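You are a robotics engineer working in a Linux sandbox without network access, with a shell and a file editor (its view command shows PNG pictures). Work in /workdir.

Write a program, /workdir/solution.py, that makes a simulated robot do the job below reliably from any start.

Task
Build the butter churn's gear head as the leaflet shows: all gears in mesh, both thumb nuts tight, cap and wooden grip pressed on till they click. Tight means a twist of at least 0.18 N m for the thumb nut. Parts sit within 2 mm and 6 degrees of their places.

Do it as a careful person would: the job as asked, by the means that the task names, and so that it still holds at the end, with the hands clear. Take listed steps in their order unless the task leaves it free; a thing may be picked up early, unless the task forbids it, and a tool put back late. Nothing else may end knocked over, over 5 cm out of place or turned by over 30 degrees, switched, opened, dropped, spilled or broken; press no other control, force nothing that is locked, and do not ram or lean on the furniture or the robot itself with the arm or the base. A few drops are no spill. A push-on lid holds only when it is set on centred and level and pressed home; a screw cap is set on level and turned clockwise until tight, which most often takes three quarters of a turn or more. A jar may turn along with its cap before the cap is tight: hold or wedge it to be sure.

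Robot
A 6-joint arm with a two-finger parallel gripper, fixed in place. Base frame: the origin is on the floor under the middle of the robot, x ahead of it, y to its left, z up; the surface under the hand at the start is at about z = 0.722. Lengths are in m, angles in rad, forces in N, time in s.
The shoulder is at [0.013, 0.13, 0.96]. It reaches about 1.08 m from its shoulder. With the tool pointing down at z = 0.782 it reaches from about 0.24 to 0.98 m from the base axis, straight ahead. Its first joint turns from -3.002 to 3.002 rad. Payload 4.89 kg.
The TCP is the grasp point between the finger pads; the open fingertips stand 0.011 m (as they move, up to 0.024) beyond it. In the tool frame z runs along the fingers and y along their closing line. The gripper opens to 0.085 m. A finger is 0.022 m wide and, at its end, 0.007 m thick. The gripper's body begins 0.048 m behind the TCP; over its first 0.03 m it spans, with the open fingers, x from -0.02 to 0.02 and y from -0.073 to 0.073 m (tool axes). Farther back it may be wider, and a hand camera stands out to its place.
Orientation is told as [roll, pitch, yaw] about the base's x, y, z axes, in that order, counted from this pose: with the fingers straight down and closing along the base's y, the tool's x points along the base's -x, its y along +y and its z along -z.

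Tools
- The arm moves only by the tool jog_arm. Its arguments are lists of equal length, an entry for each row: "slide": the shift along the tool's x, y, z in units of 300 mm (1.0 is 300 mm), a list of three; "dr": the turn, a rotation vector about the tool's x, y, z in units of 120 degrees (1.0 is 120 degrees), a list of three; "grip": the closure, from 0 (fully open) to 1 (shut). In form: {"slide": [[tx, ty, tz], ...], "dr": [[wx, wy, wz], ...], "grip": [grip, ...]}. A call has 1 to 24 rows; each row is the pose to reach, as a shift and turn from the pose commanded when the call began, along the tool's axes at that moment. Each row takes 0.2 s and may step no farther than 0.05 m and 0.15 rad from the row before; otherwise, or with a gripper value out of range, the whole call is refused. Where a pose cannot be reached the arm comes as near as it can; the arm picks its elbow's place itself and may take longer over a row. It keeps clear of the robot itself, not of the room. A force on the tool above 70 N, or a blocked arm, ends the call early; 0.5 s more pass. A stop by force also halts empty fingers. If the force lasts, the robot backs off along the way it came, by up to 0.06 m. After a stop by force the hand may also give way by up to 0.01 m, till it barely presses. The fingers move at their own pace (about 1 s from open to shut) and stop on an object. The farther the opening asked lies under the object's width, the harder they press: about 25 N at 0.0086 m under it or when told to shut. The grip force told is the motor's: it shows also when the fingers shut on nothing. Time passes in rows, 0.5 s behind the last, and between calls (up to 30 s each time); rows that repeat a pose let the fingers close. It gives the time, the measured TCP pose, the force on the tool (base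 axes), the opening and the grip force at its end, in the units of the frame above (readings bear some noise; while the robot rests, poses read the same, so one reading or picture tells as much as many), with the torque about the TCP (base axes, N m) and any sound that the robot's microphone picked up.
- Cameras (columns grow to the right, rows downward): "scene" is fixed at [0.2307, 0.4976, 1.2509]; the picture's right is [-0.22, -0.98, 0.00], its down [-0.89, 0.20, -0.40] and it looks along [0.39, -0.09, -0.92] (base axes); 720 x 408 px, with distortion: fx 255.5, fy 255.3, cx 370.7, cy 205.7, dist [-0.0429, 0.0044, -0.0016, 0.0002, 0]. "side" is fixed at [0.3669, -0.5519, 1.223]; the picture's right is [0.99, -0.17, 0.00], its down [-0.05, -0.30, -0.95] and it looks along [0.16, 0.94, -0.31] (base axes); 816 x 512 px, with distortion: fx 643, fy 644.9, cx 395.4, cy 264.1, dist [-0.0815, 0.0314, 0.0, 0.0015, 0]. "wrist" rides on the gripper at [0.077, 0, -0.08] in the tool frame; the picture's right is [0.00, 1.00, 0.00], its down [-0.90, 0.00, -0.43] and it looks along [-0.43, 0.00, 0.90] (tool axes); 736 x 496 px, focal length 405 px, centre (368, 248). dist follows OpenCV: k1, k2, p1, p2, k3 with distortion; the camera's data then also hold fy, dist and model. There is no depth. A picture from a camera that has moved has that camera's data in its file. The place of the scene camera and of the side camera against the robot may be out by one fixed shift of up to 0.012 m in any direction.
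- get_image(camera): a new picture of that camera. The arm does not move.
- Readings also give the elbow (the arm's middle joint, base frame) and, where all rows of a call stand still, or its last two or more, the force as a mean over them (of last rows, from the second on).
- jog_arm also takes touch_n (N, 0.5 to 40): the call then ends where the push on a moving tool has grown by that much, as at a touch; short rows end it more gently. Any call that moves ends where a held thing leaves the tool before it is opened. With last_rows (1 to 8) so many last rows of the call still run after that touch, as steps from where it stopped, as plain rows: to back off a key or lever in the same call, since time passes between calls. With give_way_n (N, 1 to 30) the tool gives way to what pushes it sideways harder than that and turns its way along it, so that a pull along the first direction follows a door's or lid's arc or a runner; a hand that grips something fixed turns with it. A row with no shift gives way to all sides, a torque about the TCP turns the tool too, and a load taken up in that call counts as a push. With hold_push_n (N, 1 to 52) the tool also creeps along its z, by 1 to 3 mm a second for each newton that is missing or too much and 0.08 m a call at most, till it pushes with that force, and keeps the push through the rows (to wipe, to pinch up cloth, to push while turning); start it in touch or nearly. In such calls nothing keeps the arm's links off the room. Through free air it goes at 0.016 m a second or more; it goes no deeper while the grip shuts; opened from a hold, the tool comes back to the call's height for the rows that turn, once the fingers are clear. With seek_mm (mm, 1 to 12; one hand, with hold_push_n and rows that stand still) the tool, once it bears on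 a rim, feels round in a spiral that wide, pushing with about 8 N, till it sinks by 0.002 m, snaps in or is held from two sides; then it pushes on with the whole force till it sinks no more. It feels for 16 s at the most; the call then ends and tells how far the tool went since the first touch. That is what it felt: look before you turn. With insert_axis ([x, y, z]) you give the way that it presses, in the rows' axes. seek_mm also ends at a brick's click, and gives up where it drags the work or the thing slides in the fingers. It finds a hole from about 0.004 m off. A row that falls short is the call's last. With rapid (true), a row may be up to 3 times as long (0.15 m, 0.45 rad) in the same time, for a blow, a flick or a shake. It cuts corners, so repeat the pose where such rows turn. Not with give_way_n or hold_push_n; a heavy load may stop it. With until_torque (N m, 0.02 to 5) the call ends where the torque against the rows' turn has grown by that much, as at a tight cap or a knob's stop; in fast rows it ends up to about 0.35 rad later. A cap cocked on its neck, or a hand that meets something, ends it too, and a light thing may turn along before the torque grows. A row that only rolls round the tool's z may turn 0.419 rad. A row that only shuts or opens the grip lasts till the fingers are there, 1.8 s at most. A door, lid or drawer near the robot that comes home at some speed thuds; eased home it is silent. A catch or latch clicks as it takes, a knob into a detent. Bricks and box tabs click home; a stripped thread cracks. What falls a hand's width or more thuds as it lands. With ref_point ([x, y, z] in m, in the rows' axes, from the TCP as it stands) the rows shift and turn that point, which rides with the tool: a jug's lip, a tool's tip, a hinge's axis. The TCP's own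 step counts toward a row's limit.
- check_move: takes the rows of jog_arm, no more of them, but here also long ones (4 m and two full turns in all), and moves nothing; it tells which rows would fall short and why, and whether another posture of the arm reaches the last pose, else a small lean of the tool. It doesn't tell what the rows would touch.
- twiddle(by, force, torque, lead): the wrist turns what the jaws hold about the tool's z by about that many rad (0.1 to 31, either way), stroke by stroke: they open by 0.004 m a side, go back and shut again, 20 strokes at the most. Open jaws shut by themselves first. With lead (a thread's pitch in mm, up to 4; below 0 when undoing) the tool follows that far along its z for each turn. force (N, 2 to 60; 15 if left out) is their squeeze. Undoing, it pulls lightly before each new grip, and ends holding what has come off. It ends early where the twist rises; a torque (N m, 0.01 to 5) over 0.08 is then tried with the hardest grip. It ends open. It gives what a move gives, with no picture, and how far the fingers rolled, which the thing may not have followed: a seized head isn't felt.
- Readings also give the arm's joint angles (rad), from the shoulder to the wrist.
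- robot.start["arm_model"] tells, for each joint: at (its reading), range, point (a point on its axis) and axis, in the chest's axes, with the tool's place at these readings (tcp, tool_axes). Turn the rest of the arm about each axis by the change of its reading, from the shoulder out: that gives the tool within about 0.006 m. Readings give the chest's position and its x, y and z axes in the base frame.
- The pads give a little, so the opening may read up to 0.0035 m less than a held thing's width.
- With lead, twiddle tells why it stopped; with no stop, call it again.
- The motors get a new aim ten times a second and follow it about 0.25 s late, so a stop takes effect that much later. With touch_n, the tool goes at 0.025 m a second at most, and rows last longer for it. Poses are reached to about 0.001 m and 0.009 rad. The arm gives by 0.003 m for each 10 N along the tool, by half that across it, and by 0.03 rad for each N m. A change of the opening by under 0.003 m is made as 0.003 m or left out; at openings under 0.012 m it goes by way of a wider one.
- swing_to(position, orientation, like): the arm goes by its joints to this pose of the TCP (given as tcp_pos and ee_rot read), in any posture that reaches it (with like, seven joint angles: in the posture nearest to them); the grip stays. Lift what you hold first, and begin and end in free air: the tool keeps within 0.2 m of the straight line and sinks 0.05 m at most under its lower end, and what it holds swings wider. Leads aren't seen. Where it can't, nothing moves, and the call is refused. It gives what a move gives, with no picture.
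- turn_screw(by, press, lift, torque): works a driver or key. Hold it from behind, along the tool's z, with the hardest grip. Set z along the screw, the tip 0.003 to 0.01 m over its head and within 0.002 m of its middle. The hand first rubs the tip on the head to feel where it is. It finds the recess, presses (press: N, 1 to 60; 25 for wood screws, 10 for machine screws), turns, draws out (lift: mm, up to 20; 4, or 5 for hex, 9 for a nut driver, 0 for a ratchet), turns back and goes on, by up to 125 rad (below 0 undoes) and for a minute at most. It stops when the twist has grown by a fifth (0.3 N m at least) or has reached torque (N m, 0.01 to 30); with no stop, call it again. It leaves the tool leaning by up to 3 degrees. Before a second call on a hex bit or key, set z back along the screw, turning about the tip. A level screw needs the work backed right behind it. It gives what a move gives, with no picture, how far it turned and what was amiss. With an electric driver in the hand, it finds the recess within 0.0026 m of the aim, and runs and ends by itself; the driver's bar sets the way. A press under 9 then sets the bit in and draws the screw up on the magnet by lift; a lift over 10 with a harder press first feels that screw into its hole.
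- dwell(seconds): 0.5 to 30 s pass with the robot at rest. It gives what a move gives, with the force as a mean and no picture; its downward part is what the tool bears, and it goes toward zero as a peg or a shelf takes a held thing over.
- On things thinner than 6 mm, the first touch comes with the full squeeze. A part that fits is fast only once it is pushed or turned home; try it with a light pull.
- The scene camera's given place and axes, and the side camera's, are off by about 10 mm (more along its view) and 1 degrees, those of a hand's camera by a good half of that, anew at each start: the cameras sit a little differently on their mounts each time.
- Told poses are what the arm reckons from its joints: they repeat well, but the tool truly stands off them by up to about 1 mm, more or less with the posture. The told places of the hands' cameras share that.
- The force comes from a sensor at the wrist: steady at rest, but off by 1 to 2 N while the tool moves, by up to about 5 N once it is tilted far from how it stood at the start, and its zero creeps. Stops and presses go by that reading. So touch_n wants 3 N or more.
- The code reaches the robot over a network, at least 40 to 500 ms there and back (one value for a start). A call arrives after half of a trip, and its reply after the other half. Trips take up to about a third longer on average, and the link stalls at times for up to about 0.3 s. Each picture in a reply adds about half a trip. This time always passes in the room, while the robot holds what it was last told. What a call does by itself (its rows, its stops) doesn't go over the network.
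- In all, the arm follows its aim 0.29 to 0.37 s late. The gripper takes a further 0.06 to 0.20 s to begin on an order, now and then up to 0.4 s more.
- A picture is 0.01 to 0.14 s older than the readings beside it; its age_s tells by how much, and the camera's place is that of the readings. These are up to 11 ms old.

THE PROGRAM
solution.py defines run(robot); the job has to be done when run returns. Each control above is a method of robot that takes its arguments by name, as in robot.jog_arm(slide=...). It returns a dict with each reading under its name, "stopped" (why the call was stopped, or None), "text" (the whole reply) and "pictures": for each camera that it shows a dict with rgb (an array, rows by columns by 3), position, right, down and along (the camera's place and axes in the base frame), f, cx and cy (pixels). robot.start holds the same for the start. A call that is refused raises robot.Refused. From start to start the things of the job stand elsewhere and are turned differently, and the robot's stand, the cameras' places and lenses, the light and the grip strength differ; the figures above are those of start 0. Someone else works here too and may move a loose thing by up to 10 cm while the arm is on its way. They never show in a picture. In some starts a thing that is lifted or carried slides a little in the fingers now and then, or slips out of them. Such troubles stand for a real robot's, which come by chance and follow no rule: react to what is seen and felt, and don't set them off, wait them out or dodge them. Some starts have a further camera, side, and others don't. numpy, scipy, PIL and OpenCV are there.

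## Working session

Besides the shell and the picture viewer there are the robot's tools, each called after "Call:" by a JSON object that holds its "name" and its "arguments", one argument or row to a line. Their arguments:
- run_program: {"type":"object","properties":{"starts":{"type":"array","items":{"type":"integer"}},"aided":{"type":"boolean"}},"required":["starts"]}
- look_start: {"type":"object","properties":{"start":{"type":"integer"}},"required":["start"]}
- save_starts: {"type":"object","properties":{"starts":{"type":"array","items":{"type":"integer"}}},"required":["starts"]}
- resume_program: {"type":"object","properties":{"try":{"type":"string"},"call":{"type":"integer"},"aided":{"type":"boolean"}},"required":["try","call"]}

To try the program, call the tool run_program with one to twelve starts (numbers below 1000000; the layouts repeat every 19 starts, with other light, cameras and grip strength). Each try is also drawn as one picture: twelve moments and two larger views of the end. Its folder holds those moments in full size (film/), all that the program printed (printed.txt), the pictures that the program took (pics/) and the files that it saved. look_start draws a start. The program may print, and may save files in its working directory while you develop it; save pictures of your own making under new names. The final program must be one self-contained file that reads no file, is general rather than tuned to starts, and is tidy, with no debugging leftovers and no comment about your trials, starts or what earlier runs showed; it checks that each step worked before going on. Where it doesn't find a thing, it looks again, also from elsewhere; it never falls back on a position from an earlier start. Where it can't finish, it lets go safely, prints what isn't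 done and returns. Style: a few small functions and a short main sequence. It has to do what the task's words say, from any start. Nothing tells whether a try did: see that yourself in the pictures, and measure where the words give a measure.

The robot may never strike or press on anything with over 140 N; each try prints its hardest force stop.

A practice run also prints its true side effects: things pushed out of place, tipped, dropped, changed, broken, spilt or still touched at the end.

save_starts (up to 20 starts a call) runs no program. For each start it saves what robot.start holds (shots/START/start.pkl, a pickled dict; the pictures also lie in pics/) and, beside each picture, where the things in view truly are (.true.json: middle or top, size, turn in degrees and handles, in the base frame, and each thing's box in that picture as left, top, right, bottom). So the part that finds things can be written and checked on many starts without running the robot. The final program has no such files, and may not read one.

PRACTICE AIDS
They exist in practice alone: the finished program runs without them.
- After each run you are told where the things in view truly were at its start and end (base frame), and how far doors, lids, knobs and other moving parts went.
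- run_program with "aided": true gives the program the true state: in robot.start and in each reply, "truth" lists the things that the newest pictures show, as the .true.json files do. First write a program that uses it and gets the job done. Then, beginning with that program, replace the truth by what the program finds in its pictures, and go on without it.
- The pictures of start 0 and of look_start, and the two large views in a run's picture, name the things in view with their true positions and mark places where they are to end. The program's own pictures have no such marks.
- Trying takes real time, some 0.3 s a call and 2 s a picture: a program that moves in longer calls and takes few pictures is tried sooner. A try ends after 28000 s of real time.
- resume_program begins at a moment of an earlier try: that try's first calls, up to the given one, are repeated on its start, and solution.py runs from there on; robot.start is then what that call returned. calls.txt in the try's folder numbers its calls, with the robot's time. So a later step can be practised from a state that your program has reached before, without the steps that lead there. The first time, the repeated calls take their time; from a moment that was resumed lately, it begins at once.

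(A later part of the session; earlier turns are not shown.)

```bash
cd /workdir; cat src/a_geometry.py src/b_shapes.py src/c_vision.py
```

```text
"""Assembles the butter churn's gear head with the hand camera and the wrist's force sensor.

Lengths are in mm and angles in rad. A pose is a 4 x 4 matrix. A part's origin is the middle of
its underside, with z along its bore; the case's x runs along its pins, towards the pinions.
"""
import re
from collections import Counter
from dataclasses import dataclass
from functools import cache, cached_property
from itertools import cycle, product

import cv2
import numpy as np
from scipy.linalg import block_diag
from scipy.optimize import least_squares
from scipy.spatial.distance import cdist
from scipy.spatial.transform import Rotation

X, Y, Z = np.eye(3)
TABLE = 722.0
BORE = 4.12                                         # the radius of a bore at its chamfer
WIDE_OPEN, FULL_STRETCH = 85.3, 811
LEVEL = np.array([1, 1, 1e-3, 1e-5, 1e-5, 0.004])   # doubt in the pose of a thing that stands level
DOWN = np.diag([-1.0, 1.0, -1.0])


class Trouble(Exception):
    """A step went wrong in a way that a fresh look and another try may mend."""


# ---------------------------------------------------------------- poses

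def unit(v):
    return v / (np.linalg.norm(v, axis=-1, keepdims=True) + 1e-12)


def turn(rotvec):
    return Rotation.from_rotvec(rotvec).as_matrix()


def frame(place=(0, 0, 0), axes=np.eye(3)):
    pose = np.eye(4)
    pose[:3, :3], pose[:3, 3] = axes, place
    return pose


def spin(angle, axis=Z):
    return frame(axes=turn(axis * angle))


def inv(pose):
    return frame(-pose[:3, :3].T @ pose[:3, 3], pose[:3, :3].T)


def apply(pose, points):
    return points @ pose[:3, :3].T + pose[:3, 3]


def nudge(pose, step):
    """The pose after a shift and a turn (six numbers) along its own axes."""
    return pose @ frame(step[:3], turn(step[3:]))


def between(first, second):
    """The step that nudges the first pose into the second."""
    step = inv(first) @ second
    return np.r_[step[:3, 3], Rotation.from_matrix(step[:3, :3]).as_rotvec()]


def swing(start, end):
    """The rotation vector of the shortest turn from one direction to another."""
    axis = np.cross(start, end)
    return unit(axis) * np.arctan2(np.linalg.norm(axis), start @ end)


def angle_between(a, b):
    return np.arccos(np.clip(unit(a) @ unit(b), -1, 1))


def heading_of(point):
    return np.arctan2(point[1], point[0])


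def wrap(angle, period=2 * np.pi):
    return (angle + period / 2) % period - period / 2


def span(reach, step):
    return np.arange(-round(reach / step), round(reach / step) + 1) * step


def circle(count):
    return np.arange(count) * 2 * np.pi / count


def grid(*axes):
    return np.stack(np.meshgrid(*axes, indexing="ij"), -1).reshape(-1, len(axes))


# ---------------------------------------------------------------- shapes

class Shape:
    """A body of cones and boxes that stand along z, with the edges that a camera can see."""

    def __init__(self, pitch=2.0):
        self.pitch, self.cones, self.boxes, self.flanks = pitch, [], [], []
        self.points = self.tangents = self.skin = np.zeros((0, 3))

    def spread(self, length, least=2):
        count = max(least, round(length / self.pitch))
        return (np.arange(count) + 0.5) / count

    def edge(self, points, tangents):
        self.points = np.vstack([self.points, points])
        self.tangents = np.vstack([self.tangents, np.broadcast_to(tangents, points.shape)])
        return self

    def line(self, a, b):
        way = np.subtract(b, a)
        return self.edge(a + np.outer(self.spread(np.linalg.norm(way)), way), unit(way))

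    def ring(self, z, r, x=0.0):
        a = 2 * np.pi * self.spread(2 * np.pi * r, 14)
        return self.edge(np.c_[x + r * np.cos(a), r * np.sin(a), z + 0 * a],
                         np.c_[-np.sin(a), np.cos(a), 0 * a])

    def square(self, z, half):
        corners = [(half, half, z), (-half, half, z), (-half, -half, z), (half, -half, z)]
        for k in range(4):
            self.line(corners[k - 1], corners[k])
        return self

    def gear(self, teeth):
        """Adds a wheel with pointed teeth."""
        root, tip = 1.25 * teeth - 3.1, 1.25 * teeth + 2.4
        for angle, side, z in grid(circle(teeth), (-1, 1), (1.5, 6.5)):
            self.line(*apply(spin(angle), np.array([(root + 0.4, 2.2 * side, z), (tip, 0.9 * side, z)])))
        return self.block((0, root), (8, root)).block((2, tip + 0.2), (6, tip + 0.2)).ring(8, root).ring(0, root).ring(0, BORE)

    def lathe(self, *profile, x=0.0, rings=True, flanks=True):
        """Adds a turned body, given as pairs of height and radius."""
        for (z0, r0), (z1, r1) in zip(profile, profile[1:]):
            self.cones.append((x, z0, r0, z1, r1))
            if flanks:
                self.flanks.append(self.cones[-1])
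            k, a = grid(np.linspace(0, 1, int((z1 - z0) / 5) + 2), circle(int(1.5 * r0) + 4)).T
            r = r0 + (r1 - r0) * k
            self.skin = np.vstack([self.skin, np.c_[x + r * np.cos(a), r * np.sin(a), z0 + (z1 - z0) * k]])
        for z, r in profile if rings else ():
            self.ring(z, r, x)
        return self

    def block(self, *profile, x=0.0):
        """Adds a turned body that has no clear outline."""
        return self.lathe(*profile, x=x, rings=False, flanks=False)

    def box(self, low, high, edges=True):
        low, high = np.minimum(low, high), np.maximum(low, high)
        self.boxes.append(((low + high) / 2, (high - low) / 2))
        cells = grid(*(np.linspace(a, b, int((b - a) / 8) + 2) for a, b in zip(low, high)))
        self.skin = np.vstack([self.skin, cells[((cells == low) | (cells == high)).any(1)]])
        for corner in grid(*zip(low, high)) if edges else ():
            for k in np.flatnonzero(corner == low):
                self.line(corner, np.where(np.arange(3) == k, high, corner))
        return self

    @cached_property
    def corners(self):
        return np.vstack([middle + half * grid(*[(-1, 1)] * 3) for middle, half in self.boxes])

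    def outline(self, eye):
        """Points and tangents of the edges and of the round flanks as seen from the eye."""
        points, tangents = [self.points], [self.tangents]
        for x, z0, r0, z1, r1 in self.flanks:
            slope, k = (r1 - r0) / (z1 - z0), self.spread(z1 - z0, 1)
            cosine = (r0 + slope * (eye[2] - z0)) / max(np.hypot(eye[0] - x, eye[1]), 1e-6)
            for side in (-1, 1) if abs(cosine) < 1 else ():
                a, r = np.arctan2(eye[1], eye[0] - x) + side * np.arccos(cosine), r0 + (r1 - r0) * k
                points.append(np.c_[x + r * np.cos(a), r * np.sin(a), z0 + (z1 - z0) * k])
                tangents.append(np.tile(unit(np.r_[slope * np.cos(a), slope * np.sin(a), 1]), (len(k), 1)))
        return np.vstack(points), np.vstack(tangents)

    def distance(self, points):
        """Roughly how far each point is from the body; below zero inside it."""
        x, y, z = np.moveaxis(points.astype(np.float32), -1, 0)
        gap = np.full(x.shape, 1e3, np.float32)
        for cx, z0, r0, z1, r1 in self.cones:
            radial = np.hypot(x - cx, y) - r0 - (r1 - r0) * np.clip((z - z0) / (z1 - z0), 0, 1)
            gap = np.minimum(gap, np.maximum(radial, np.maximum(z0 - z, z - z1)))
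        for (cx, cy, cz), (hx, hy, hz) in self.boxes:
            gap = np.minimum(gap, np.maximum(np.maximum(abs(x - cx) - hx, abs(y - cy) - hy), abs(z - cz) - hz))
        return gap

    def hides(self, points, eye, margin=-0.02):
        """Which of the points the body hides from the eye."""
        steps = np.r_[0.6, 1.5, 3:min(np.ptp(self.skin, axis=0).max() + 60 * (margin > 0), 130):2.5]
        rays = points[:, None] + unit(eye - points)[:, None] * steps[:, None]
        return (self.distance(rays) < margin).any(1)


class Group(Shape):
    """Several things taken as one body."""

    def __init__(self, things):
        self.members = [(thing.kind.shape, thing.pose, inv(thing.pose)) for thing in things]
        self.boxes = things[0].kind.shape.boxes
        self.points = np.vstack([apply(pose, shape.points) for shape, pose, _ in self.members])
        self.skin = np.vstack([apply(pose, shape.skin) for shape, pose, _ in self.members])

    def outline(self, eye):
        outlines = [(pose, *shape.outline(apply(back, eye))) for shape, pose, back in self.members]
        return (np.vstack([apply(pose, points) for pose, points, _ in outlines]),
                np.vstack([tangents @ pose[:3, :3].T for pose, _, tangents in outlines]))

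    def distance(self, points):
        return np.min([shape.distance(apply(back, points)) for shape, _, back in self.members], axis=0)


def finger_length(opening):
    """How far the fingertips stand beyond the TCP."""
    return np.sqrt(57.15 ** 2 - (opening / 2 - 5) ** 2) - 32.1


@cache
def hand_shape(opening, play=0):
    """The gripper with its camera, in the tool's frame; each finger may move outwards by the play."""
    hand, tip, inner, y = Shape(), finger_length(opening), opening / 2, opening / 2 + play
    for s in (-1, 1):
        hand.box((-11, s * inner, tip - 38), (11, s * (y + 7), tip), False)
        hand.box((-8, s * inner, tip - 45), (8, s * (y + 14), tip - 6), False)
        hand.box((-14, s * inner, -48), (14, s * (y + 18), tip - 34), False)
        hand.box((-14, s * inner, -48), (14, s * min(y + 36, 73), tip - 44), False)
    hand.box((-20, -73, -80), (20, 73, -48), False)
    hand.box((-58, -25, -108), (104, 25, -68), False)
    return hand.block((-240, 42), (-78, 42))


def pad_shape(opening):
    """The light side faces of the finger pads, which the camera always sees."""
    pads, tip = Shape(), finger_length(opening)
    for s in (-1, 1):
        inner, outer = s * (opening / 2 + 1.75), s * (opening / 2 + 6.85)
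        corners = [(11, inner, tip - 36.9), (11, inner, tip - 2.3), (11, outer, tip - 2.3), (11, outer, tip - 36.9)]
        for k in range(4):
            pads.line(corners[k - 1], corners[k])
    return pads.box((0, 0, 0), (1, 1, 1), False)


PLATE = 21.0
STUD_A, AXLE, PIN_3, PIN_4, PIN_5, STUD_B = -104.9, -52.9, -2.5, 40.3, 70.6, 104.9
PIN_TOPS = {STUD_A: 71.5, AXLE: 99.2, PIN_3: 51.5, PIN_4: 51.5, PIN_5: 51.5, STUD_B: 71.5}
CRANK_ARM = 82.0
GRIP_ON_CRANK = frame((CRANK_ARM, 0, 11.7))


def case_shape():
    case = Shape().box((-125, -52, 0), (125, 52, PLATE), False)
    for x, top in PIN_TOPS.items():
        case.lathe((PLATE, 3), (top - 1, 3), x=x).block((top - 1, 3), (top, 2), x=x)
    return case


def board_shape():
    """The work board with its pegs and the two blocks that the bridge lies on."""
    board = Shape(6).box((-470, -260, 0), (470, 260, 9))
    for x in (223, 353):
        board.box((x - 6, -83, 9), (x + 6, -37, 21), False)
    for x, y in (-232, -72), (187, -132), (242, -132), (302, -132), (362, -132):
        board.box((x - 3, y - 3, 9), (x + 3, y + 3, 19), False)
    board.skin = np.vstack([board.points, board.skin[board.skin[:, 2] > 9]])
    return board


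def tube(radius, height):
    return Shape().lathe((0, radius), (height, radius)).ring(height, BORE).ring(0, BORE)


@dataclass(eq=False)
class Kind:
    name: str
    shape: Shape
    width: float = 0      # across the place where it is gripped
    band: tuple = ()      # the heights between which the pads may bear
    colour: tuple = ()    # as View.colours tells it
    ways: int = 0         # in how many turns it can be gripped; 0 for any
    teeth: int = 0

    @cached_property
    def size(self):
        return np.ptp(self.shape.skin, axis=0)

    @cached_property
    def middle(self):
        return self.shape.skin.min(0) + self.size / 2


BOARD = Kind("work board", board_shape())
LEAFLET = Kind("leaflet", Shape().box((-213, 0, 0), (213, 8, 302), False))
LEAFLET_ON_BOARD = frame((0, 64, 9)) @ spin(-0.47, X)
CASE = Kind("gear case", case_shape())
BUSH = Kind("wide bush", tube(11, 11), 22, (0, 11), (-0.2, -0.65, 0.6))
COLLAR = Kind("collar", tube(8, 14), 16, (0, 14), (0.45, -0.03, 0.03))
PILLAR = Kind("pillar", tube(9, 32), 18, (0, 32), (-1.25, 0.02, 0))
PINION = Kind("pinion", Shape().gear(12).lathe((8, 9), (17, 9)).ring(17, BORE), 18, (8, 17), (-0.2, 0.03, 0.05), teeth=12)
DOUBLE = Kind("double gear", Shape().gear(22).block((8, 17.4), (22, 17.4)).lathe((22, 10), (31, 10)).ring(31, BORE),
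              20, (22, 31), (-0.9, 0.4, 1.15), teeth=22)
DRIVE = Kind("drive gear", Shape().gear(28).lathe((8, 11.3), (44, 11.3)).box((-7.3, -7.3, 44), (7.3, 7.3, 57))
             .square(57, 3.7), 14.6, (44, 57), (-0.75, 1.3, 0.2), 4, 28)
BRIDGE = Kind("bridge", Shape(3).box((-119, -19, 0), (119, 19, 6)).ring(6, 3.5, STUD_A).ring(6, 3.5, STUD_B)
              .ring(6, 12.1, AXLE), 38, (0, 6), (0.25, 0.03, 0.05), 2)
NUT = Kind("thumb nut", Shape().lathe((0, 6.7), (5, 6.7)).lathe((5, 13.5), (14, 13.5)).ring(14, BORE).ring(0, BORE),
           27, (5, 14), (-0.7, 0.32, 1.03))
CRANK = Kind("crank", Shape().lathe((0, 16), (12, 16)).square(12, 7.8).box((12, -8.5, 0), (74, 8.5, 10.5))
             .lathe((0, 11.7), (11.7, 11.7), x=CRANK_ARM).lathe((11.7, 4), (35, 4), x=CRANK_ARM),
             17, (0, 10.5), (-0.85, 0.07, 0.04), 2)
CAP = Kind("axle cap", Shape().lathe((0, 11), (12.5, 11)).lathe((12.5, 11), (17, 5), rings=False).ring(0, BORE),
           22, (0, 12.5), (0.15, 0.08, 0.95))
GRIP = Kind("wooden grip", Shape().lathe((0, 10.8), (25, 10.7), (35.5, 13.3), (45.5, 13.4), (52, 7), rings=False)
            .ring(0, 10.8).ring(0, 4.4).ring(45.5, 13.4).ring(52, 7), 26.8, (35.5, 45.5), (0, 0.33, 0.54))
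GLINT_OF_BRASS = (0.2, 0, 0.38)
TUBES = BUSH, COLLAR, PILLAR
KIT = [DRIVE, DOUBLE, CRANK, GRIP, BUSH, CAP, NUT, NUT, COLLAR, COLLAR, BRIDGE, PINION, PINION, PILLAR, PILLAR]


@dataclass(eq=False)
class Thing:
    kind: Kind
    pose: np.ndarray
    held: bool = False    # then the pose counts from the tool

    def pose_at(self, tool):
        return tool @ self.pose if self.held else self.pose

    @property
    def middle(self):
        return apply(self.pose, self.kind.middle)

    def moved(self, change):
        return Thing(self.kind, change @ self.pose)

    def overlaps(self, other):
        return other.kind.shape.distance(apply(inv(other.pose), self.middle[None])).min() < 3

    @property
    def tilt(self):
        return angle_between(self.pose[:3, 2], Z)
# ---------------------------------------------------------------- pictures

class Camera:
    """The hand camera: its lens and its pose in the tool's frame."""

    def __init__(self, picture, tool):
        left, _, right = np.linalg.svd(np.c_[picture["right"], picture["down"], picture["along"]])
        self.pose = self.told = inv(tool) @ frame(1000 * np.array(picture["position"]), left @ right)
        self.focal, self.centre = picture["f"], np.array([picture["cx"], picture["cy"]])

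    def pixels(self, points):
        return points[..., :2] / np.maximum(points[..., 2:], 1) * self.focal + self.centre


class View:
    """A picture from the hand camera, prepared for finding edges."""

    def __init__(self, rgb, camera, tool, opening):
        self.rgb, self.camera, self.tool, self.opening = rgb, camera, tool, opening
        r, g, b = np.moveaxis(rgb.astype(np.float32), 2, 0)
        self.tones = cv2.GaussianBlur(np.dstack([(r + g + b) / 3, 0.8 * (r - g), 0.4 * (r + g) - 0.8 * b]), (0, 0), 0.7)
        gx, gy = (cv2.Sobel(self.tones, -1, k, 1 - k, scale=1 / 8) for k in (1, 0))
        xx, yy, xy = (gx * gx).sum(2), (gy * gy).sum(2), (gx * gy).sum(2)
        weight = 1 / (xx + yy + (0.03 * (self.tones[..., 0] + 30)) ** 2)
        self.grain = cv2.GaussianBlur(np.dstack([(xx - yy) * weight, 2 * xy * weight]), (0, 0), 0.6)
        self.energy = (xx + yy) * weight
        self.covered = np.pad(np.zeros(np.subtract(r.shape, 6), np.uint8), 3, constant_values=1)
        for corners in hand_shape(round(opening)).corners.reshape(-1, 8, 3)[:9]:
            self.covered |= self.mask(apply(tool, corners))
        self.ignored, self.grey = self.covered, np.full(3, 128.0)

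    @property
    def pose(self):
        return self.tool @ self.camera.pose

    def mask(self, corners):
        """The pixels that a convex body takes up."""
        seen, mask = apply(inv(self.pose), corners), np.zeros(self.rgb.shape[:2], np.uint8)
        if (seen[:, 2] > 20).any():
            hull = cv2.convexHull(self.camera.pixels(seen[seen[:, 2] > 20]).round().astype(np.int32))
            cv2.polylines(cv2.fillConvexPoly(mask, hull, 1), [hull], True, 1, 3)
        return mask

    def ignore(self, thing):
        """Keeps the thing's pixels out of searches for other things."""
        self.ignored = self.ignored | self.mask(apply(thing.pose_at(self.tool), thing.kind.shape.skin))
        return self

    def project(self, points):
        return self.camera.pixels(apply(inv(self.pose), points))

    def shows(self, pixels):
        return self.sample(self.covered, pixels.reshape(1, -1, 2))[0] == 0

    @cached_property
    def colours(self):
        """Logarithms of lightness, of red over green and of green over blue, all zero for the view's grey."""
        logs = np.log((self.rgb + 4.0) / (self.grey + 4))
        return (logs @ np.array([[1 / 3, 1, 0], [1 / 3, -1, 1], [1 / 3, 0, -1]])).astype(np.float32)

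    def warmth(self):
        """High on wood, near zero on grey and low on the blue case."""
        return self.colours[..., 1:].sum(2)

    def busyness(self):
        """High where edges of all directions meet, as on teeth and holes."""
        blurred = cv2.GaussianBlur(np.dstack([self.energy, self.grain]), (0, 0), 6)
        return blurred[..., 0] - np.hypot(blurred[..., 1], blurred[..., 2])

    def sample(self, image, pixels):
        return cv2.remap(image, pixels.astype(np.float32), None, cv2.INTER_LINEAR, borderMode=cv2.BORDER_REPLICATE)

    def edges(self, thing, others=()):
        """The thing's edge points that this view shows, with their pixels and normals."""
        pose, shape = thing.pose_at(self.tool), thing.kind.shape
        to_camera = inv(self.pose) @ pose
        eye = inv(to_camera)[:3, 3]
        points, tangents = shape.outline(eye)
        seen = apply(to_camera, points)
        pixels = self.camera.pixels(seen)
        way = self.camera.pixels(seen + 0.05 * tangents @ to_camera[:3, :3].T) - pixels
        keep = np.linalg.norm(way, axis=1) * seen[:, 2] > 0.0125 * self.camera.focal
        keep = np.flatnonzero(keep & (self.shows(pixels) | (thing.kind.name == "pads")))
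        keep = keep[~shape.hides(points[keep], eye)]
        for other in others:
            to_other = inv(other.pose_at(self.tool)) @ pose
            keep = keep[~other.kind.shape.hides(apply(to_other, points[keep]), apply(to_other, eye), 0.5)]
        return points[keep], pixels[keep], unit(way[keep, ::-1] * (-1, 1))

    def nearest_edge(self, pixels, normals, reach):
        """Offset along each normal of the likeliest edge in the picture, and its strength."""
        steps = span(np.ceil(reach) + 1.5, 0.5)
        line = pixels[:, None] + normals[:, None] * steps[:, None]
        tones = sum(self.sample(self.tones, line + k * normals[:, None, ::-1] * (1, -1)) for k in (-1.2, 0, 1.2)) / 3
        slope = np.linalg.norm(tones[:, 2:] - tones[:, :-2], axis=2)
        before, here, after = slope[:, :-2], slope[:, 1:-1], slope[:, 2:]
        strength = here / (here + 0.05 * (tones[:, 2:-2, 0] + 30)) * ((here >= before) & (here > after))
        best = np.arange(len(pixels)), np.argmax(strength * np.exp(-0.5 * (steps[2:-2] / reach) ** 2), axis=1)
        fine = (before - after)[best] / ((before - 2 * here + after)[best] - 1e-6)
        return steps[2:-2][best[1]] + 0.25 * np.clip(fine, -1, 1), strength[best]

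    def pulls(self, thing, reach, others):
        """For each edge point: how it moves with the thing and with the camera, its offset and strength."""
        points, pixels, normals = self.edges(thing, others)
        if not len(points):
            return np.zeros((0, 14))
        to_camera = inv(self.pose) @ thing.pose_at(self.tool)
        seen = apply(to_camera, points)
        rate = np.c_[normals, -(normals * seen[:, :2]).sum(1) / seen[:, 2]] * self.camera.focal / seen[:, 2:]
        own = rate @ to_camera[:3, :3]
        return np.column_stack([own, np.cross(points, own), -rate, -np.cross(seen, rate),
                                *self.nearest_edge(pixels, normals, reach)])


def level_grid(centre, reach, step, height):
    axis = span(reach, step)
    return (grid(axis, axis, [height]) + (*centre[:2], 0)).reshape(len(axis), -1, 3)


def top_view(views, images, points):
    """The mean of the views' images at the given points; zero where no view shows them."""
    total = count = 0
    for view, image in zip(views, images):
        pixels = view.project(points)
        shown = view.sample(view.ignored, pixels) == 0
        total, count = total + view.sample(image, pixels).T * shown.T, count + shown.T
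    return (total / np.maximum(count, 1)).T.astype(np.float32)


def rectangles(plan, points, half, yaws=span(np.pi / 2, 0.025)):
    """Yields the rectangles within which the plan is higher than round them, with that contrast, best first."""
    step = points[0, 1, 1] - points[0, 0, 1]
    cells, best, best_yaw = span(np.hypot(*half) + 5 * step, step), np.full(plan.shape, -1.0), np.zeros(plan.shape)
    for yaw in yaws:
        gap = (abs(grid(cells, cells) @ turn(Z * yaw)[:2, :2]) - half).max(1).reshape(len(cells), -1)
        inside, outside = abs(gap + 2.5 * step) <= 2.5 * step, abs(gap - 2.5 * step) < 2.5 * step
        score = cv2.filter2D(plan, -1, inside / inside.sum() - outside / outside.sum(), borderType=cv2.BORDER_CONSTANT)
        best_yaw[score > best], best = yaw, np.maximum(best, score)
    while True:
        peak = np.unravel_index(best.argmax(), best.shape)
        yield best[peak], frame(points[peak], turn(Z * best_yaw[peak]))
        best[np.linalg.norm(points - points[peak], axis=2) < max(16, 0.3 * half[0])] = -1


def support(thing, views, shifts=np.zeros((1, 3)), others=()):
    """How well the pictures' edges back the thing's outline after each shift (in its parent's axes)."""
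    total, count = np.zeros(len(shifts)), 0
    for view in views:
        points, _, normals = view.edges(thing, others)
        if not len(points):
            continue
        doubled = (normals @ (1, 1j)) ** 2
        rarity = 1 / (3.2 + 4 * (doubled * doubled.mean().conj()).real + (doubled ** 2 * (doubled ** 2).mean().conj()).real)
        doubled *= rarity / rarity.mean()    # all directions count alike, so that one long edge proves little
        to_camera, count = inv(view.camera.pose if thing.held else view.pose), count + len(points)
        for k in range(0, len(shifts), 2000):
            seen = apply(to_camera @ thing.pose, points) + (shifts[k:k + 2000] @ to_camera[:3, :3].T)[:, None]
            grain = view.sample(view.grain, view.camera.pixels(seen.astype(np.float32)))
            total[k:k + 2000] += grain[..., 0] @ doubled.real + grain[..., 1] @ doubled.imag
    return total / max(count, 30, 0.1 * len(views) * len(thing.kind.shape.points))


def refine(things, views, doubts, reaches=(4, 3, 2, 1.5, 1.5), others=(), camera_doubt=None, priors=None):
    """Moves the things, and with camera_doubt the camera too, till their outlines lie on the pictures' edges."""
    camera, priors = views[0].camera, priors or [thing.pose for thing in things]
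    stiffness = np.concatenate([*doubts, camera_doubt or [1e-6] * 6]) ** -2.0
    for reach in reaches:
        pulls = [np.vstack([view.pulls(thing, reach, others) for view in views]) for thing in things]
        table = np.vstack(pulls)
        rates = np.c_[block_diag(*(p[:, :6] for p in pulls)), table[:, 6:12]]
        drift = [between(prior, thing.pose) for prior, thing in zip(priors, things)]
        drift = np.concatenate([*drift, between(camera.told, camera.pose) * bool(camera_doubt)])
        step = np.zeros(len(drift))
        for _ in range(4):
            weight = (table[:, 13] / (1 + ((table[:, 12] - rates @ step) / (0.3 * reach)) ** 2)) ** 2
            step = np.linalg.solve(rates.T @ (rates * weight[:, None]) + np.diag(stiffness),
                                   rates.T @ (weight * table[:, 12]) - stiffness * drift)
        for thing, part in zip(things, step.reshape(-1, 6)):
            thing.pose = nudge(thing.pose, part)
        if camera_doubt:
            camera.pose = nudge(camera.pose, step[-6:])


def slide(thing, views, shifts, turns=(np.eye(4),), others=()):
    """Moves the thing to the best backed of the given shifts and turns, and returns that support."""
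    trials = [Thing(thing.kind, thing.pose @ change, thing.held) for change in turns]
    scores = np.array([support(trial, views, shifts, others) for trial in trials])
    best_turn, best_shift = np.unravel_index(scores.argmax(), scores.shape)
    thing.pose = frame(shifts[best_shift]) @ trials[best_turn].pose
    return scores.max()
```

```bash
cd /workdir; cat src/d_arm.py src/e_bench.py
```

```text
# ---------------------------------------------------------------- the arm

def tool_axes(yaw, pitch=0.0):
    """Fingers down and turned by yaw; a pitch below zero swings them away from the camera."""
    return turn(Z * yaw) @ turn(Y * pitch) @ DOWN


def lean_and_yaw(pose):
    lean = swing(-Z, pose[:3, 2])
    level = turn(-lean) @ pose[:3, :3] @ DOWN
    return lean, np.arctan2(level[1, 0], level[0, 0])


def posture(pose):
    """The arm's stretch, its last joint's angle and the middles of its wrist joints for a tool pose."""
    shoulder = np.array([60, 0, 960])
    wrist = pose[:3, 3] - 241.8 * pose[:3, 2] - shoulder
    heading = np.arctan2(wrist[1], wrist[0]) - np.arcsin(133.9 / max(np.hypot(*wrist[:2]), 134))
    across = np.array([-np.sin(heading), np.cos(heading), 0])
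    back = unit(np.cross(across, pose[:3, 2]))
    forearm = wrist + 99.7 * back - 133.9 * across
    joints = shoulder + np.array([wrist, wrist + 99.7 * back, forearm])
    return np.linalg.norm(forearm), np.arctan2(-back @ pose[:3, 1], back @ pose[:3, 0]), joints


def reachable(pose):
    stretch, roll, _ = posture(pose)
    return 250 < stretch <= FULL_STRETCH and abs(roll) < 2.95


def raised(tool, height):
    """The tool's pose lifted to that height, and drawn in as far as the arm's reach demands."""
    tool = frame(Z * (height - tool[2, 3])) @ tool
    while posture(tool)[0] > FULL_STRETCH and np.hypot(*tool[:2, 3]) > 400:
        tool = frame(-5 * unit(tool[:3, 3] * (1, 1, 0))) @ tool
    return tool


def backed(tool, distance):
    return tool @ frame(-distance * Z)


class Arm:
    """Moves the tool to poses in the base frame and takes pictures."""

    def __init__(self, robot):
        self.robot, self.closure, self.latched = robot, 0.0, False
        self.read(robot.start)
        self.aim = self.pose
        self.camera = Camera(robot.start["pictures"]["wrist"], self.pose)

    def read(self, reply):
        self.reply, self.opening = reply, 1000 * reply["gripper_width"]
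        self.pose = frame(1000 * np.array(reply["tcp_pos"]), Rotation.from_euler("xyz", reply["ee_rot"]).as_matrix() @ DOWN)
        for sound in re.findall("snap|click|pop", str(reply.get("heard"))):
            self.latched = sound != "pop"

    def follow(self, path, **options):
        """Runs through the poses; returns False if the move ended early."""
        for first in range(0, len(path), 24):
            steps = np.array([between(self.aim, pose) for pose in path[first:first + 24]])
            self.read(self.robot.jog_arm(slide=(steps[:, :3] / 300).tolist(), dr=(steps[:, 3:] / np.radians(120)).tolist(),
                                         grip=[self.closure] * len(steps), **options))
            self.aim = path[first:first + 24][-1]
            if self.reply["stopped"] or "hold_push_n" in options or np.linalg.norm(between(self.aim, self.pose)[:3]) > 4:
                self.aim = self.pose
                return False
        return True

    def path(self, start, goal, step=40.0):
        """Poses along a straight line, turning the way round that the last joint allows."""
        (lean, yaw), (end_lean, end_yaw) = lean_and_yaw(start), lean_and_yaw(goal)
        roll = posture(start)[1] - posture(goal)[1]
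        change, way = roll + wrap(end_yaw - yaw - roll), goal[:3, 3] - start[:3, 3]
        count = int(max(np.linalg.norm(way) / step, (abs(change) + np.linalg.norm(end_lean - lean)) / 0.14)) + 1
        return [frame(start[:3, 3] + k * way, turn(lean + k * (end_lean - lean)) @ tool_axes(yaw + k * change))
                for k in np.arange(1, count + 1) / count]

    def move(self, *goals, step=40.0, **options):
        legs = [self.path(a, b, step) for a, b in zip((self.aim, *goals), goals)]
        return self.follow(sum(legs, []) + [goals[-1]], **options)

    def go(self, *goals, **options):
        """A move that should meet nothing."""
        if not self.move(*goals, **options):
            raise Trouble(f"the arm stopped on its way ({self.reply['stopped'] or 'out of reach'})")

    def rise(self, height):
        self.move(raised(self.aim, max(height, self.aim[2, 3])), step=20)

    def set_opening(self, opening):
        self.closure = float(np.clip(1 - opening / WIDE_OPEN, 0, 1))
        self.follow([self.aim] * 2)

    def look(self):
        reply = self.robot.get_image(camera="wrist")
        return View(reply["pictures"]["wrist"]["rgb"], self.camera, self.pose, self.opening)

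    def viewpoint(self, target, yaw, pitch, distance):
        """The tool pose that has the target straight before the camera."""
        axes = tool_axes(yaw, pitch)
        return frame(target - axes @ apply(self.camera.pose, Z * distance), axes)


# ---------------------------------------------------------------- the bench

class Bench:
    """What is known of the board, the case and the loose parts, and safe ways of moving among them."""

    def __init__(self, arm):
        self.arm, self.board, self.case, self.grey = arm, None, None, np.full(3, 128.0)
        self.parts, self.fitted = [], {}    # the fitted parts by their steps; their poses count from the case
        self.held = self.taken_from = None
        self.detours = cycle((0, 0.5, -0.5))
        self.detour = next(self.detours)    # turns the viewpoints, so that a second look is from elsewhere

    def rebuild(self):
        """Makes the fitted parts a part of the case's shape."""
        for (step, grip), crank in product(self.fitted.items(), self.fitted.values()):
            if step.kind is GRIP and step.fastened and crank.kind is CRANK:
                grip.pose = crank.pose @ GRIP_ON_CRANK
        self.case.kind = Kind(CASE.name, Group([Thing(CASE, np.eye(4)), *self.fitted.values()]))

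    def all_parts(self):
        return self.parts + [part.moved(self.case.pose) for part in self.fitted.values()]

    def missing(self):
        """The kinds of the parts whose whereabouts are not known."""
        return list((Counter(KIT) - Counter(part.kind for part in self.all_parts())).elements())

    @property
    def leaflet(self):
        return Thing(LEAFLET, self.board.pose @ LEAFLET_ON_BOARD)

    def floor(self, points):
        """The height of the table, the board or the case under each point."""
        height = np.full(points.shape[:-1], TABLE)
        for thing in filter(None, (self.board, self.case)):
            local = apply(inv(thing.pose), points)
            for middle, half in thing.kind.shape.boxes:
                over = (abs(local[..., :2] - middle[:2]) < half[:2]).all(-1)
                height = np.maximum(height, over * (points[..., 2] - local[..., 2] + middle[2] + half[2]))
        return height

    def settle(self, thing):
        """Lowers or lifts the thing till it rests on the floor."""
        skin = apply(thing.pose, thing.kind.shape.skin)
        thing.pose = frame(Z * (self.floor(skin) - skin[:, 2]).max()) @ thing.pose
        return thing

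    def scene(self, without=None, near=None):
        """Everything that the hand must keep clear of."""
        parts = [part for part in self.all_parts()
                 if not (without and part.kind is without.kind and part.overlaps(without))
                 and (near is None or np.linalg.norm(part.middle - near) < 120 + part.kind.size[0] / 2)]
        return Group([self.board, self.leaflet, *([Thing(CASE, self.case.pose)] if self.case else []), *parts])

    def room(self, tools, scene):
        """The clearance of the hand as it is now, with what it holds, at each of these poses."""
        room = clearances(tools, hand_shape(round(self.arm.opening)), scene)
        for k, tool in enumerate(tools if self.held else ()):
            room[k] = min(room[k], self.held.kind.shape.distance(apply(inv(tool @ self.held.pose), scene.skin)).min())
        return room

    def travel(self, goal):
        """Goes to the goal by the lowest way that is clear, and well above anything loose."""
        start, scene = self.arm.aim, self.scene()
        low, at_ends = max(start[2, 3], goal[2, 3]), self.room([start, goal], scene)
        if np.linalg.norm((goal - start)[:2, 3]) > 50:
            hanging = start[2, 3] - apply(start @ self.held.pose, self.held.kind.shape.skin)[:, 2].min() if self.held else 70
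            low = max(low, TABLE + 78 + max(26, hanging))
        for height in np.arange(low, max(low, 1080) + 1, 25):
            stops = [start, raised(start, height), raised(goal, height), goal]
            path = np.array(sum((self.arm.path(a, b, 15) for a, b in zip(stops, stops[1:])), []))
            margins = at_ends - 1.5 + 0.15 * cdist(path[:, :2, 3], [start[:2, 3], goal[:2, 3]])
            if (self.room(path, scene) >= np.minimum(margins.min(1), 14)).all():
                return self.arm.go(*stops[1:])
        raise Trouble("there is no clear way")

    def prepare(self, view):
        """Hides the leaflet's drawings from searches and takes the board's colour as the view's grey."""
        pixels = view.ignore(self.leaflet).project(apply(self.board.pose, grid(span(460, 8), span(250, 8), [9])))[None]
        colours = view.sample(view.rgb, pixels)[view.sample(view.ignored, pixels) == 0]
        if len(colours) > 40:
            self.grey = np.median(colours[np.ptp(colours, axis=1) < 0.35 * colours.max(1) + 1], axis=0)
        view.grey = self.grey
        return view.ignore(self.held) if self.held else view

    def look(self):
        return self.prepare(self.arm.look())

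    def look_at(self, target, distance, yaw=0.0, pitch=0.0):
        """Looks at the target from about that distance; at yaw zero the camera is on the robot's side."""
        heading, scene = heading_of(target) + self.detour, self.scene()
        options = grid(span(1.5, 0.3), span(0.6, 0.15), np.arange(0, 200, 40))
        for more_yaw, more_pitch, farther in sorted(options, key=lambda option: abs(option) @ (1, 2.1, 0.01)):
            tool = self.arm.viewpoint(target, heading + yaw + more_yaw, pitch + more_pitch, distance + farther)
            if tool[2, 3] > TABLE + 95 and self.room([tool], scene)[0] > 18:
                self.travel(tool)
                return self.look()
        raise Trouble("there is no place to look from")


def clearances(tools, hand, scene):
    """How far the hand and the wrist stay from the scene at each pose; below zero out of reach."""
    corners = np.array([apply(tool, hand.corners) for tool in tools])
    room = np.minimum(scene.distance(corners), corners[..., 2] - TABLE).min(1)
    for k in np.flatnonzero(room > 0):
        if not reachable(tools[k]):
            room[k] = -1
            continue
        local, joints = apply(inv(tools[k]), scene.skin), posture(tools[k])[2]
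        near = local[(local[:, 2] < 50) & (abs(local[:, :2]) < 130).all(1)]
        wrist = min(joints[:, 2].min() - TABLE - 20, cdist(joints, scene.skin).min()) - 62
        room[k] = min(room[k], wrist, hand.distance(near).min(initial=25))
    return room


def overlook(arm, heading):
    arm.move(raised(arm.aim, 1130), spin(np.clip(heading, -1.8, 1.8)) @ frame((540, 0, 1130), tool_axes(0, -0.15)))
    return arm.look()


def find_grey(views):
    points = level_grid((0, 0), 1500, 6, TABLE + 5)
    plan = top_view(views, [np.clip((0.55 - view.warmth()) / 0.3, -0.5, 0.5) for view in views], points)
    return next(rectangles(plan, points, (470, 260)))


def find_board(bench):
    """Looks round from high up for the grey board on the wooden table."""
    start, views = heading_of(bench.arm.pose[:3, 3]), []
    bench.arm.set_opening(WIDE_OPEN)
    for change in (0, -0.8, 0.8, -1.6, 1.6):
        views.append(overlook(bench.arm, start + change))
        fit, pose = find_grey(views)
        if fit > 0.15:
            views += [overlook(bench.arm, heading_of(pose[:3, 3]) + side) for side in (0.4, 0, -0.4)]
            fit, pose = find_grey(views)
        if fit > 0.42:
            bench.board = Thing(BOARD, frame(-5 * Z) @ pose @ spin(np.pi * (pose[:2, 1] @ pose[:2, 3] < 0)))
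            refine([bench.board], views, [LEVEL * 8], (8, 5, 3, 2))
            return [bench.prepare(view) for view in views]
    raise Trouble("the work board is not in sight")


def find_blue(views, centre, reach, step):
    """The case's pose from its blue plate alone; its two ends are not told apart."""
    points = level_grid(centre, reach, step, TABLE + 9 + PLATE)
    plan = top_view(views, [np.clip((-0.1 - view.warmth()) / 0.2, 0, 1) for view in views], points)
    fit, pose = next(rectangles(plan, points, (125, 52)))
    if fit < 0.25:
        raise Trouble("the case is not in sight")
    return frame(-PLATE * Z) @ pose


def match_each(case, views, turns):
    """Copies of the case, each matched to one view alone, and their mean support."""
    copies = [Thing(case.kind, case.pose) for _ in views]
    scores = [slide(copy, [view], grid(span(12, 0.75), span(12, 0.75), [0]), turns) for copy, view in zip(copies, views)]
    for copy, view in zip(copies, views):
        refine([copy], [view], [[2, 2, 2, 0.02, 0.02, 0.02]], (2, 1.5))
    return np.mean(scores), copies


def reconcile(case, copies, pads, views):
    """Moves the case and the camera so that they agree with what each single view showed."""
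    camera, marks = views[0].camera, np.array([(x, 0, z) for x, top in PIN_TOPS.items() for z in (PLATE, top)])
    camera_pose, case_pose, pad_marks = camera.pose, case.pose, pads.kind.shape.points[::8]

    def pixels(poses, pad_pose):
        return np.vstack([views[0].project(apply(views[0].tool @ pad_pose, pad_marks)),
                          *(view.project(apply(pose, marks)) for pose, view in zip(poses, views))])

    def misfit(step):
        camera.pose, case.pose = nudge(camera_pose, step[:6]), nudge(case_pose, step[6:])
        return np.r_[(pixels([case.pose] * len(views), np.eye(4)) - seen).ravel(), 30 * step[3:6]]

    seen = pixels([copy.pose for copy in copies], pads.pose)
    misfit(least_squares(misfit, np.zeros(12), loss="soft_l1", x_scale=[1, 1, 1, 0.01, 0.01, 0.01] * 2).x)
    pads.pose = np.eye(4)


def calibrate(case, views):
    """Finds the camera's true place on the hand, and the case, from the finger pads and the case's pins."""
    camera, pads = views[0].camera, Thing(Kind("pads", pad_shape(views[0].opening)), np.eye(4), True)
    sight = unit(11 * X + 5 * Z - camera.pose[:3, 3])
    slide(pads, views[::2], grid(span(14, 0.6), span(14, 0.6), span(24, 3)) @ [Y, np.cross(Y, sight), sight])
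    refine([pads], views, [[3] * 3 + [1e-4] * 3])
    camera.pose, pads.pose = inv(pads.pose) @ camera.pose, np.eye(4)
    plate, turns = find_blue(views, case.middle, 180, 2), [spin(yaw) for yaw in span(0.03, 0.015)]
    ends = [match_each(Thing(CASE, plate @ spin(end)), views, turns) for end in (0, np.pi)]
    copies = max(ends, key=lambda end: end[0])[1]
    case.pose = copies[0].pose
    reconcile(case, copies, pads, views)
    refine([case, pads], views, [[5, 5, 5, 0.02, 0.02, 0.03], [0.4] * 3 + [0.002] * 3], (3, 2, 2, 1.5, 1.5),
           camera_doubt=[6, 6, 6, 0.01, 0.01, 0.01])
    return np.median([support(case, [view]) for view in views])


def find_case(bench, views):
    """Finds the case and walks round it, till the camera is calibrated on it."""
    stations = np.array([(-2.0, 0.2, 240, 30), (-1.1, -0.25, 300, -30), (-0.2, 0.25, 220, 0),
                         (0.7, -0.3, 300, 40), (1.6, 0.1, 250, -40), (2.3, 0.25, 330, 0)])
    for _ in range(3):
        bench.case = Thing(CASE, find_blue(views, bench.board.middle, 600, 4))
        bench.arm.set_opening(60)
        close = [bench.look_at(apply(bench.case.pose, np.array([x, 0, 45])), distance, yaw, pitch)
                 for yaw, pitch, distance, x in stations]
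        if calibrate(bench.case, close) > 0.4:
            return
        bench.arm.camera.pose, bench.detour = bench.arm.camera.told, next(bench.detours)
        views = [bench.prepare(overlook(bench.arm, heading_of(bench.board.middle) + side)) for side in (0.3, -0.3)]
    raise Trouble("the case's pins cannot be made out")


def refind_case(bench):
    """Looks from high up for the case, which may have been moved."""
    views, others = two_views(bench, bench.case.middle, 400), [bench.held] if bench.held else []
    plate = find_blue(views, bench.case.middle, 260, 2)
    guesses = [Thing(bench.case.kind, pose) for pose in (bench.case.pose, plate, plate @ spin(np.pi))]
    for guess in guesses:
        slide(guess, views, grid(span(9, 1), span(9, 1), span(2, 2)), [spin(yaw) for yaw in span(0.06, 0.015)], others)
        refine([guess], views, [[2, 2, 2, 0.01, 0.01, 0.02]], (2, 1.5, 1.5), others)
    bench.case.pose = max(guesses, key=lambda guess: support(guess, views, others=others)[0]).pose


def measure_case(bench, views, others):
    """Follows the case, which creeps as it is worked on. Returns whether the views show it there."""
    seen = Thing(bench.case.kind, bench.case.pose)
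    refine([seen], views, [[1, 1, 0.5, 0.003, 0.003, 0.005]], (3, 2, 1.5, 1.5), others)
    there = support(seen, views, others=others)[0] > 0.2
    if there:
        bench.case.pose = seen.pose
    return there


def survey(bench):
    """Pictures of the whole front of the board, where the parts lie."""
    bench.arm.set_opening(WIDE_OPEN)
    spots = [(x, -255, 9) for x in span(450, 150)] + [(-x, -50, 9) for x in span(400, 200)]
    views = [bench.look_at(spot, 310, 0, -0.1) for spot in apply(bench.board.pose, np.array(spots) - 120 * bench.detour * Y)]
    slide(bench.board, views, grid(span(16, 1), span(16, 1), [0]), [spin(angle) for angle in span(0.02, 0.005)])
    refine([bench.board], views, [LEVEL * 2], (2, 1.5))
    return views


def two_views(bench, point, distance=200, pitch=-0.2):
    """Pictures of the point from the left and from the right."""
    side = np.sign(wrap(lean_and_yaw(bench.arm.aim)[1] - heading_of(point))) or 1
    return [bench.look_at(point, distance, yaw * side, pitch) for yaw in (0.8, -0.8)]
```

```bash
cd /workdir; cat src/f_parts.py src/g_grasp.py
```

```text
# ---------------------------------------------------------------- finding the parts

def likeness(colours, kind):
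    """How well colours suit the kind, from 0 to 1."""
    spread = np.array([0.4, 0.07, 0.07]) + 0.2 * np.linalg.norm(kind.colour[1:]) * np.array([0.8, 1, 1.2])
    misfit = (((colours - kind.colour) / spread) ** 2).sum(-1)
    if kind in (NUT, DOUBLE):
        misfit = np.minimum(misfit, (((colours - GLINT_OF_BRASS) / (0.5, 0.07, 0.15)) ** 2).sum(-1) + 0.5)
    return np.exp(-0.5 * misfit).astype(np.float32)


def has_colour(part, views):
    skin = 0.7 * apply(part.pose, part.kind.shape.skin) + 0.3 * part.middle
    colours = [np.median(view.sample(view.colours, view.project(skin)[None])[0], axis=0) for view in views]
    return likeness(np.array(colours), part.kind).max() > 0.1


def sure_support(kind):
    """The support at which such a part is surely there."""
    return 0.38 if kind.teeth else 0.62


def attitudes(kind, level):
    """The ways that a part may stand, or else lean, lie or stand on its head."""
    if kind.ways == 2:
        rolls = (0,) if level else (-np.pi / 2, -0.4, 0.4, np.pi / 2, np.pi)
        return [spin(end + yaw) @ spin(roll, X) for end, yaw, roll in grid((0, np.pi), span(0.04 + 0.08 * (kind is CRANK), 0.03), rolls)]
    if level:
        return phases(kind)
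    tilts = [(0.3, 8), (0.6, 10), (0.9, 12), (1.25, 16), (1.55, 20), (1.9, 16), (2.4, 10), (np.pi, 1)]
    return [spin(yaw) @ spin(tilt, Y) for tilt, count in tilts[:5 if kind in TUBES else None] for yaw in circle(count)]


def phases(kind):
    """Turns about the bore that show the teeth in every position."""
    return [spin(yaw) for yaw in (circle(28) / 4 if kind is DRIVE else circle(4) / kind.teeth if kind.teeth else [0])]


def polish(bench, part, views):
    """Fits the part's pose in full, and stands it level if it nearly is. Returns the support."""
    turning = 0.2 if part.kind.ways or part.kind.teeth else 1e-4
    slide(part, views, grid(span(2, 1), span(2, 1), span(2, 2)), phases(part.kind))
    refine([part], views, [[3, 3, 3, 0.2, 0.2, turning]], (3, 2, 2, 1.5))
    level = bench.settle(Thing(part.kind, part.pose @ frame(axes=turn(swing(Z, part.pose[2, :3])))))
    if part.tilt < 0.15 and abs(level.pose[2, 3] - part.pose[2, 3]) < 4:
        refine([level], views, [[3, 3, 1, 0.005, 0.005, turning]], (2, 1.5))
        if support(level, views) > 0.94 * support(part, views):
            part.pose = level.pose
    return support(part, views)[0]


def best_fit(bench, kind, spot, views, level):
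    """The best backed pose of such a part near the spot, with its support."""
    reach = max(9, kind.size.max() / (8 if kind.ways == 2 else 3) * (kind.teeth == 0))
    flat = np.ptp(bench.floor(spot[:3, 3] + grid(span(24, 8), span(24, 8), [0]))) == 0
    shifts = grid(span(reach, 1.5), span(9 if kind.ways == 2 else reach, 1.5), [0] if flat else [-8, -4, 0]) @ spot[:3, :3].T
    trials = [bench.settle(Thing(kind, spot @ way @ frame(-kind.middle))) for way in attitudes(kind, level)]
    scores = [slide(trial, views, shifts) for trial in trials]
    fits = [(polish(bench, trials[k], views), trials[k]) for k in np.argsort(scores)[-(2 if level else 4):]]
    return max(fits, key=lambda fit: fit[0])


def views_of(point, views, count=3):
    """The nearest views that show the point and its surroundings."""
    patch = point + grid((-12, 0, 12), (-12, 0, 12), [0])
    showing = [view for view in views if view.shows(view.project(patch)).mean() > 0.7]
    return sorted(showing, key=lambda view: np.linalg.norm(view.pose[:3, 3] - point))[:count]


def spots(bench, kind, views, points, busy):
    """Places whose look and size suit the kind, best first."""
    beyond_board = (abs(apply(inv(bench.board.pose), points)[..., :2]) - (470, 260)).max(2)
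    if kind is BRIDGE:
        plan = np.minimum(top_view(views, [view.energy * (view.warmth() < 0.4) for view in views], points + 4 * Z), 0.45)
        return rectangles(-plan * (busy > 0) * (abs(beyond_board) > 16), points, (114, 14))
    plan = likeness(top_view(views, [view.colours for view in views], points), kind) * (busy > 0)
    plan += 0.5 * top_view(views, [likeness(view.colours, kind) for view in views], points)
    if kind is CRANK:
        return rectangles(plan * (busy > 0), points, (55, 10.5))
    if kind is GRIP:
        plan = cv2.GaussianBlur(plan, (0, 0), 3) * busy + 0.2 * plan * (busy > 0) * (beyond_board < -8)
        return rectangles(plan, points, (15, 15), [0])
    return rectangles(plan * (busy + 0.15 * (busy > 0) * (kind is not PINION)), points, np.full(2, 0.42 * kind.size[0]), [0])


def identify(bench, kind, spot, views):
    """The part of that kind at the spot and how sure that is, 1 being quite sure; 0 if none is there."""
    sure = sure_support(kind)
    score, part = best_fit(bench, kind, spot, views, True)
    if score < sure or kind is GRIP or kind.ways != 2 and np.ptp(bench.floor(apply(part.pose, kind.shape.skin))) > 0:
        score, part = max((score, part), best_fit(bench, kind, spot, views, False), key=lambda fit: fit[0] - 0.02 * fit[1].tilt)
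    if DEBUG is not None: DEBUG.append((kind.name,0,spot[:3,3],score,part,has_colour(part,views)))
    impossible = kind.teeth and 1 < part.tilt < 2 or any(map(part.overlaps, bench.all_parts()))
    return score / sure * (score > 0.72 * sure and has_colour(part, views) and not impossible), part


def search(bench, kind, count, views, points, busy):
    """Up to that many parts of the kind that the views show."""
    found = []
    for _, (contrast, spot) in zip(range(count + 4 + 12 // len(bench.missing())), spots(bench, kind, views, points, busy)):
        near = views_of(spot[:3, 3], views)
        if sum(score > 1 for score, _ in found) >= count or contrast < 0.005:
            break
        score, part = identify(bench, kind, spot, near) if len(near) > 1 else (0, None)
        if score:
            same = [fit for fit in found if part.overlaps(fit[1])]
            found = [fit for fit in found if fit not in same] + [max([(score, part), *same], key=lambda fit: fit[0])]
    return [part for _, part in sorted(found, key=lambda fit: -fit[0])[:count]]


def scan(bench, views, centre, reach):
    """Adds the missing parts that the views show within reach of the centre."""
    points = level_grid(centre, reach, 2, TABLE + 20)
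    points[..., 2] = np.maximum(points[..., 2], bench.floor(points) + 9)
    on_table = (abs(apply(inv(bench.board.pose), points)[..., :2] + (0, 150)) < (545, 295)).all(2)
    busy = top_view(views, [view.busyness() for view in views], points) * on_table
    for kind, count in Counter(bench.missing()).items():
        for view, thing in product(views, bench.all_parts()):
            view.ignore(thing)
        bench.parts += search(bench, kind, count, views, points, busy)


def recheck(bench, views):
    """Measures the known parts that the views show anew, and forgets those that are gone."""
    for part in list(bench.parts):
        near = views_of(part.middle, views)
        if len(near) > 1:
            seen = Thing(part.kind, part.pose)
            if polish(bench, seen, near) > 0.8 * sure_support(part.kind) and has_colour(seen, near):
                part.pose = seen.pose
            else:
                bench.parts.remove(part)


def locate(bench, kind):
    """A loose part of the kind, with close pictures that show it where it lies now."""
    for _ in range(6):
        if not any(part.kind is kind for part in bench.parts):
            views = survey(bench)
            recheck(bench, views)
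            scan(bench, views, apply(bench.board.pose, -110 * Y), 600)
        known = [part for part in bench.parts if part.kind is kind]
        if known:
            part = min(known, key=lambda part: np.linalg.norm(part.middle - bench.case.middle))
            bench.arm.set_opening(WIDE_OPEN)
            views = two_views(bench, part.middle)
            bench.parts.remove(part)
            recheck(bench, views)
            spot = frame(part.middle, turn(Z * heading_of(part.pose[:3, 0]) * (kind.ways == 2)))
            score, seen = identify(bench, kind, spot, views)
            if score:
                bench.parts.append(seen)
            if bench.missing():
                scan(bench, views, part.middle, 160)
            if score:
                return seen, views
        bench.detour = next(bench.detours)
    raise Trouble(f"the {kind.name} is nowhere to be seen")


DEBUG=None
# ---------------------------------------------------------------- choosing a grasp

@cache
def holds(kind):
    """Ways to hold the kind, best first: a cost, the end, the lean, the shift aside and the fingertips' bite."""
    table = grid((0, np.pi)[:1 + (kind.ways == 2)], span(2.4, 0.1), span(9, 3), np.arange(17))
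    _, lean, aside, bite = table.T[..., None]
    band = np.arange(*kind.band, 0.5) + 0.25 - np.mean(kind.band)
    on_pad = (abs(band * np.sin(lean) + aside) < 10) & (abs(band * np.cos(lean) + bite - 18) < 17.5)
    contact = 0.5 * on_pad.sum(1, keepdims=True)
    cost = abs(lean) + 0.15 * np.maximum(min(12, contact.max()) - contact, 0) + 0.06 * abs(aside) + 0.03 * abs(bite - 9)
    table = np.c_[cost, table][contact[:, 0] >= (3.5 if kind is BRIDGE else 4.5)]
    return table[np.argsort(table[:, 0])]


def hold_pose(kind, end, lean, aside, bite):
    """The tool's pose in the part's frame."""
    centre = frame((kind.middle[0] * (kind is CRANK), 0, np.mean(kind.band)))
    return centre @ spin(end) @ spin(lean, Y) @ frame((aside, 0, finger_length(kind.width) - bite), DOWN)


def alike(part):
    """The poses that the part might as well have, since it is the same all round or at both ends."""
    kind, pose = part.kind, part.pose
    if kind.ways:
        return [pose @ spin(angle) for angle in circle(4 if kind is DRIVE else 1)]
    ends = [pose, pose @ frame(Z * kind.size[2]) @ spin(np.pi, Y)][:1 + (kind in TUBES)]
    return [end @ spin(heading_of(end[2, :3]) * (part.tilt > 0.05) + angle) for end in ends for angle in circle(24)]


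def ranked(options, hold):
    """For the part's poses, each with a cost: the costs and poses of the tool, the most upright first."""
    tools = np.array([pose for _, pose in options]) @ hold
    tilts = np.arccos(np.clip(-tools[:, 2, 2], -1, 1))
    costs = np.array([cost for cost, _ in options]) + 2 * tilts ** 2
    return [(costs[k], tools[k]) for k in np.argsort(costs) if tilts[k] < 1.07]


def easiest(tools, hand, scene, limit=np.inf):
    """Of the ranked poses the easiest that is clear, with its whole cost; None if none stays under the limit."""
    best = None
    for cost, tool in tools:
        cost += 0.15 * abs(posture(tool)[1]) if cost < limit else 0
        room = clearances([tool], hand, scene)[0] if cost < limit else 0
        cost += 0.3 * max(3 - room, 0)
        if room > 1 and cost < limit and in_easy_reach(tool, hand, scene):
            limit, best = cost, tool
    return limit, best


def in_easy_reach(tool, hand, scene):
    """Whether the hand can come in along its fingers and go straight up again."""
    return posture(tool)[0] < FULL_STRETCH - 4 and clearances([backed(tool, 60), frame(60 * Z) @ tool], hand, scene).min() > 1


def spares(kind, hold, hand):
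    """Whether the open hand clears the part itself."""
    return min(hand.distance(apply(inv(hold), kind.shape.skin)).min(), kind.shape.distance(apply(hold, hand.corners)).min()) > 1


def plan(bench, part, goals, most_lean=np.pi):
    """The tool's poses for taking the part and for setting it at one of the goals; None if no hold suits both."""
    kind, starts = part.kind, [(0, pose) for pose in alike(part)]
    hand = hand_shape(round(kind.width + 3), 4)
    here, there = bench.scene(part, part.middle), bench.scene(part, goals[0][1][:3, 3])
    best, limit = None, np.inf
    for cost, *way in holds(kind)[abs(holds(kind)[:, 2]) <= most_lean]:
        if cost > limit:
            break
        hold = hold_pose(kind, *way)
        takings, settings = ranked(starts, hold), ranked(goals, hold)
        if takings and settings and cost + takings[0][0] + settings[0][0] < limit and spares(kind, hold, hand):
            taking, start = easiest(takings, hand, here, limit - cost - settings[0][0])
            setting, end = (0, None) if start is None else easiest(settings, hand, there, limit - cost - taking)
            if end is not None:
                best, limit = (start, end), cost + taking + setting - 0.25
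    return best
```

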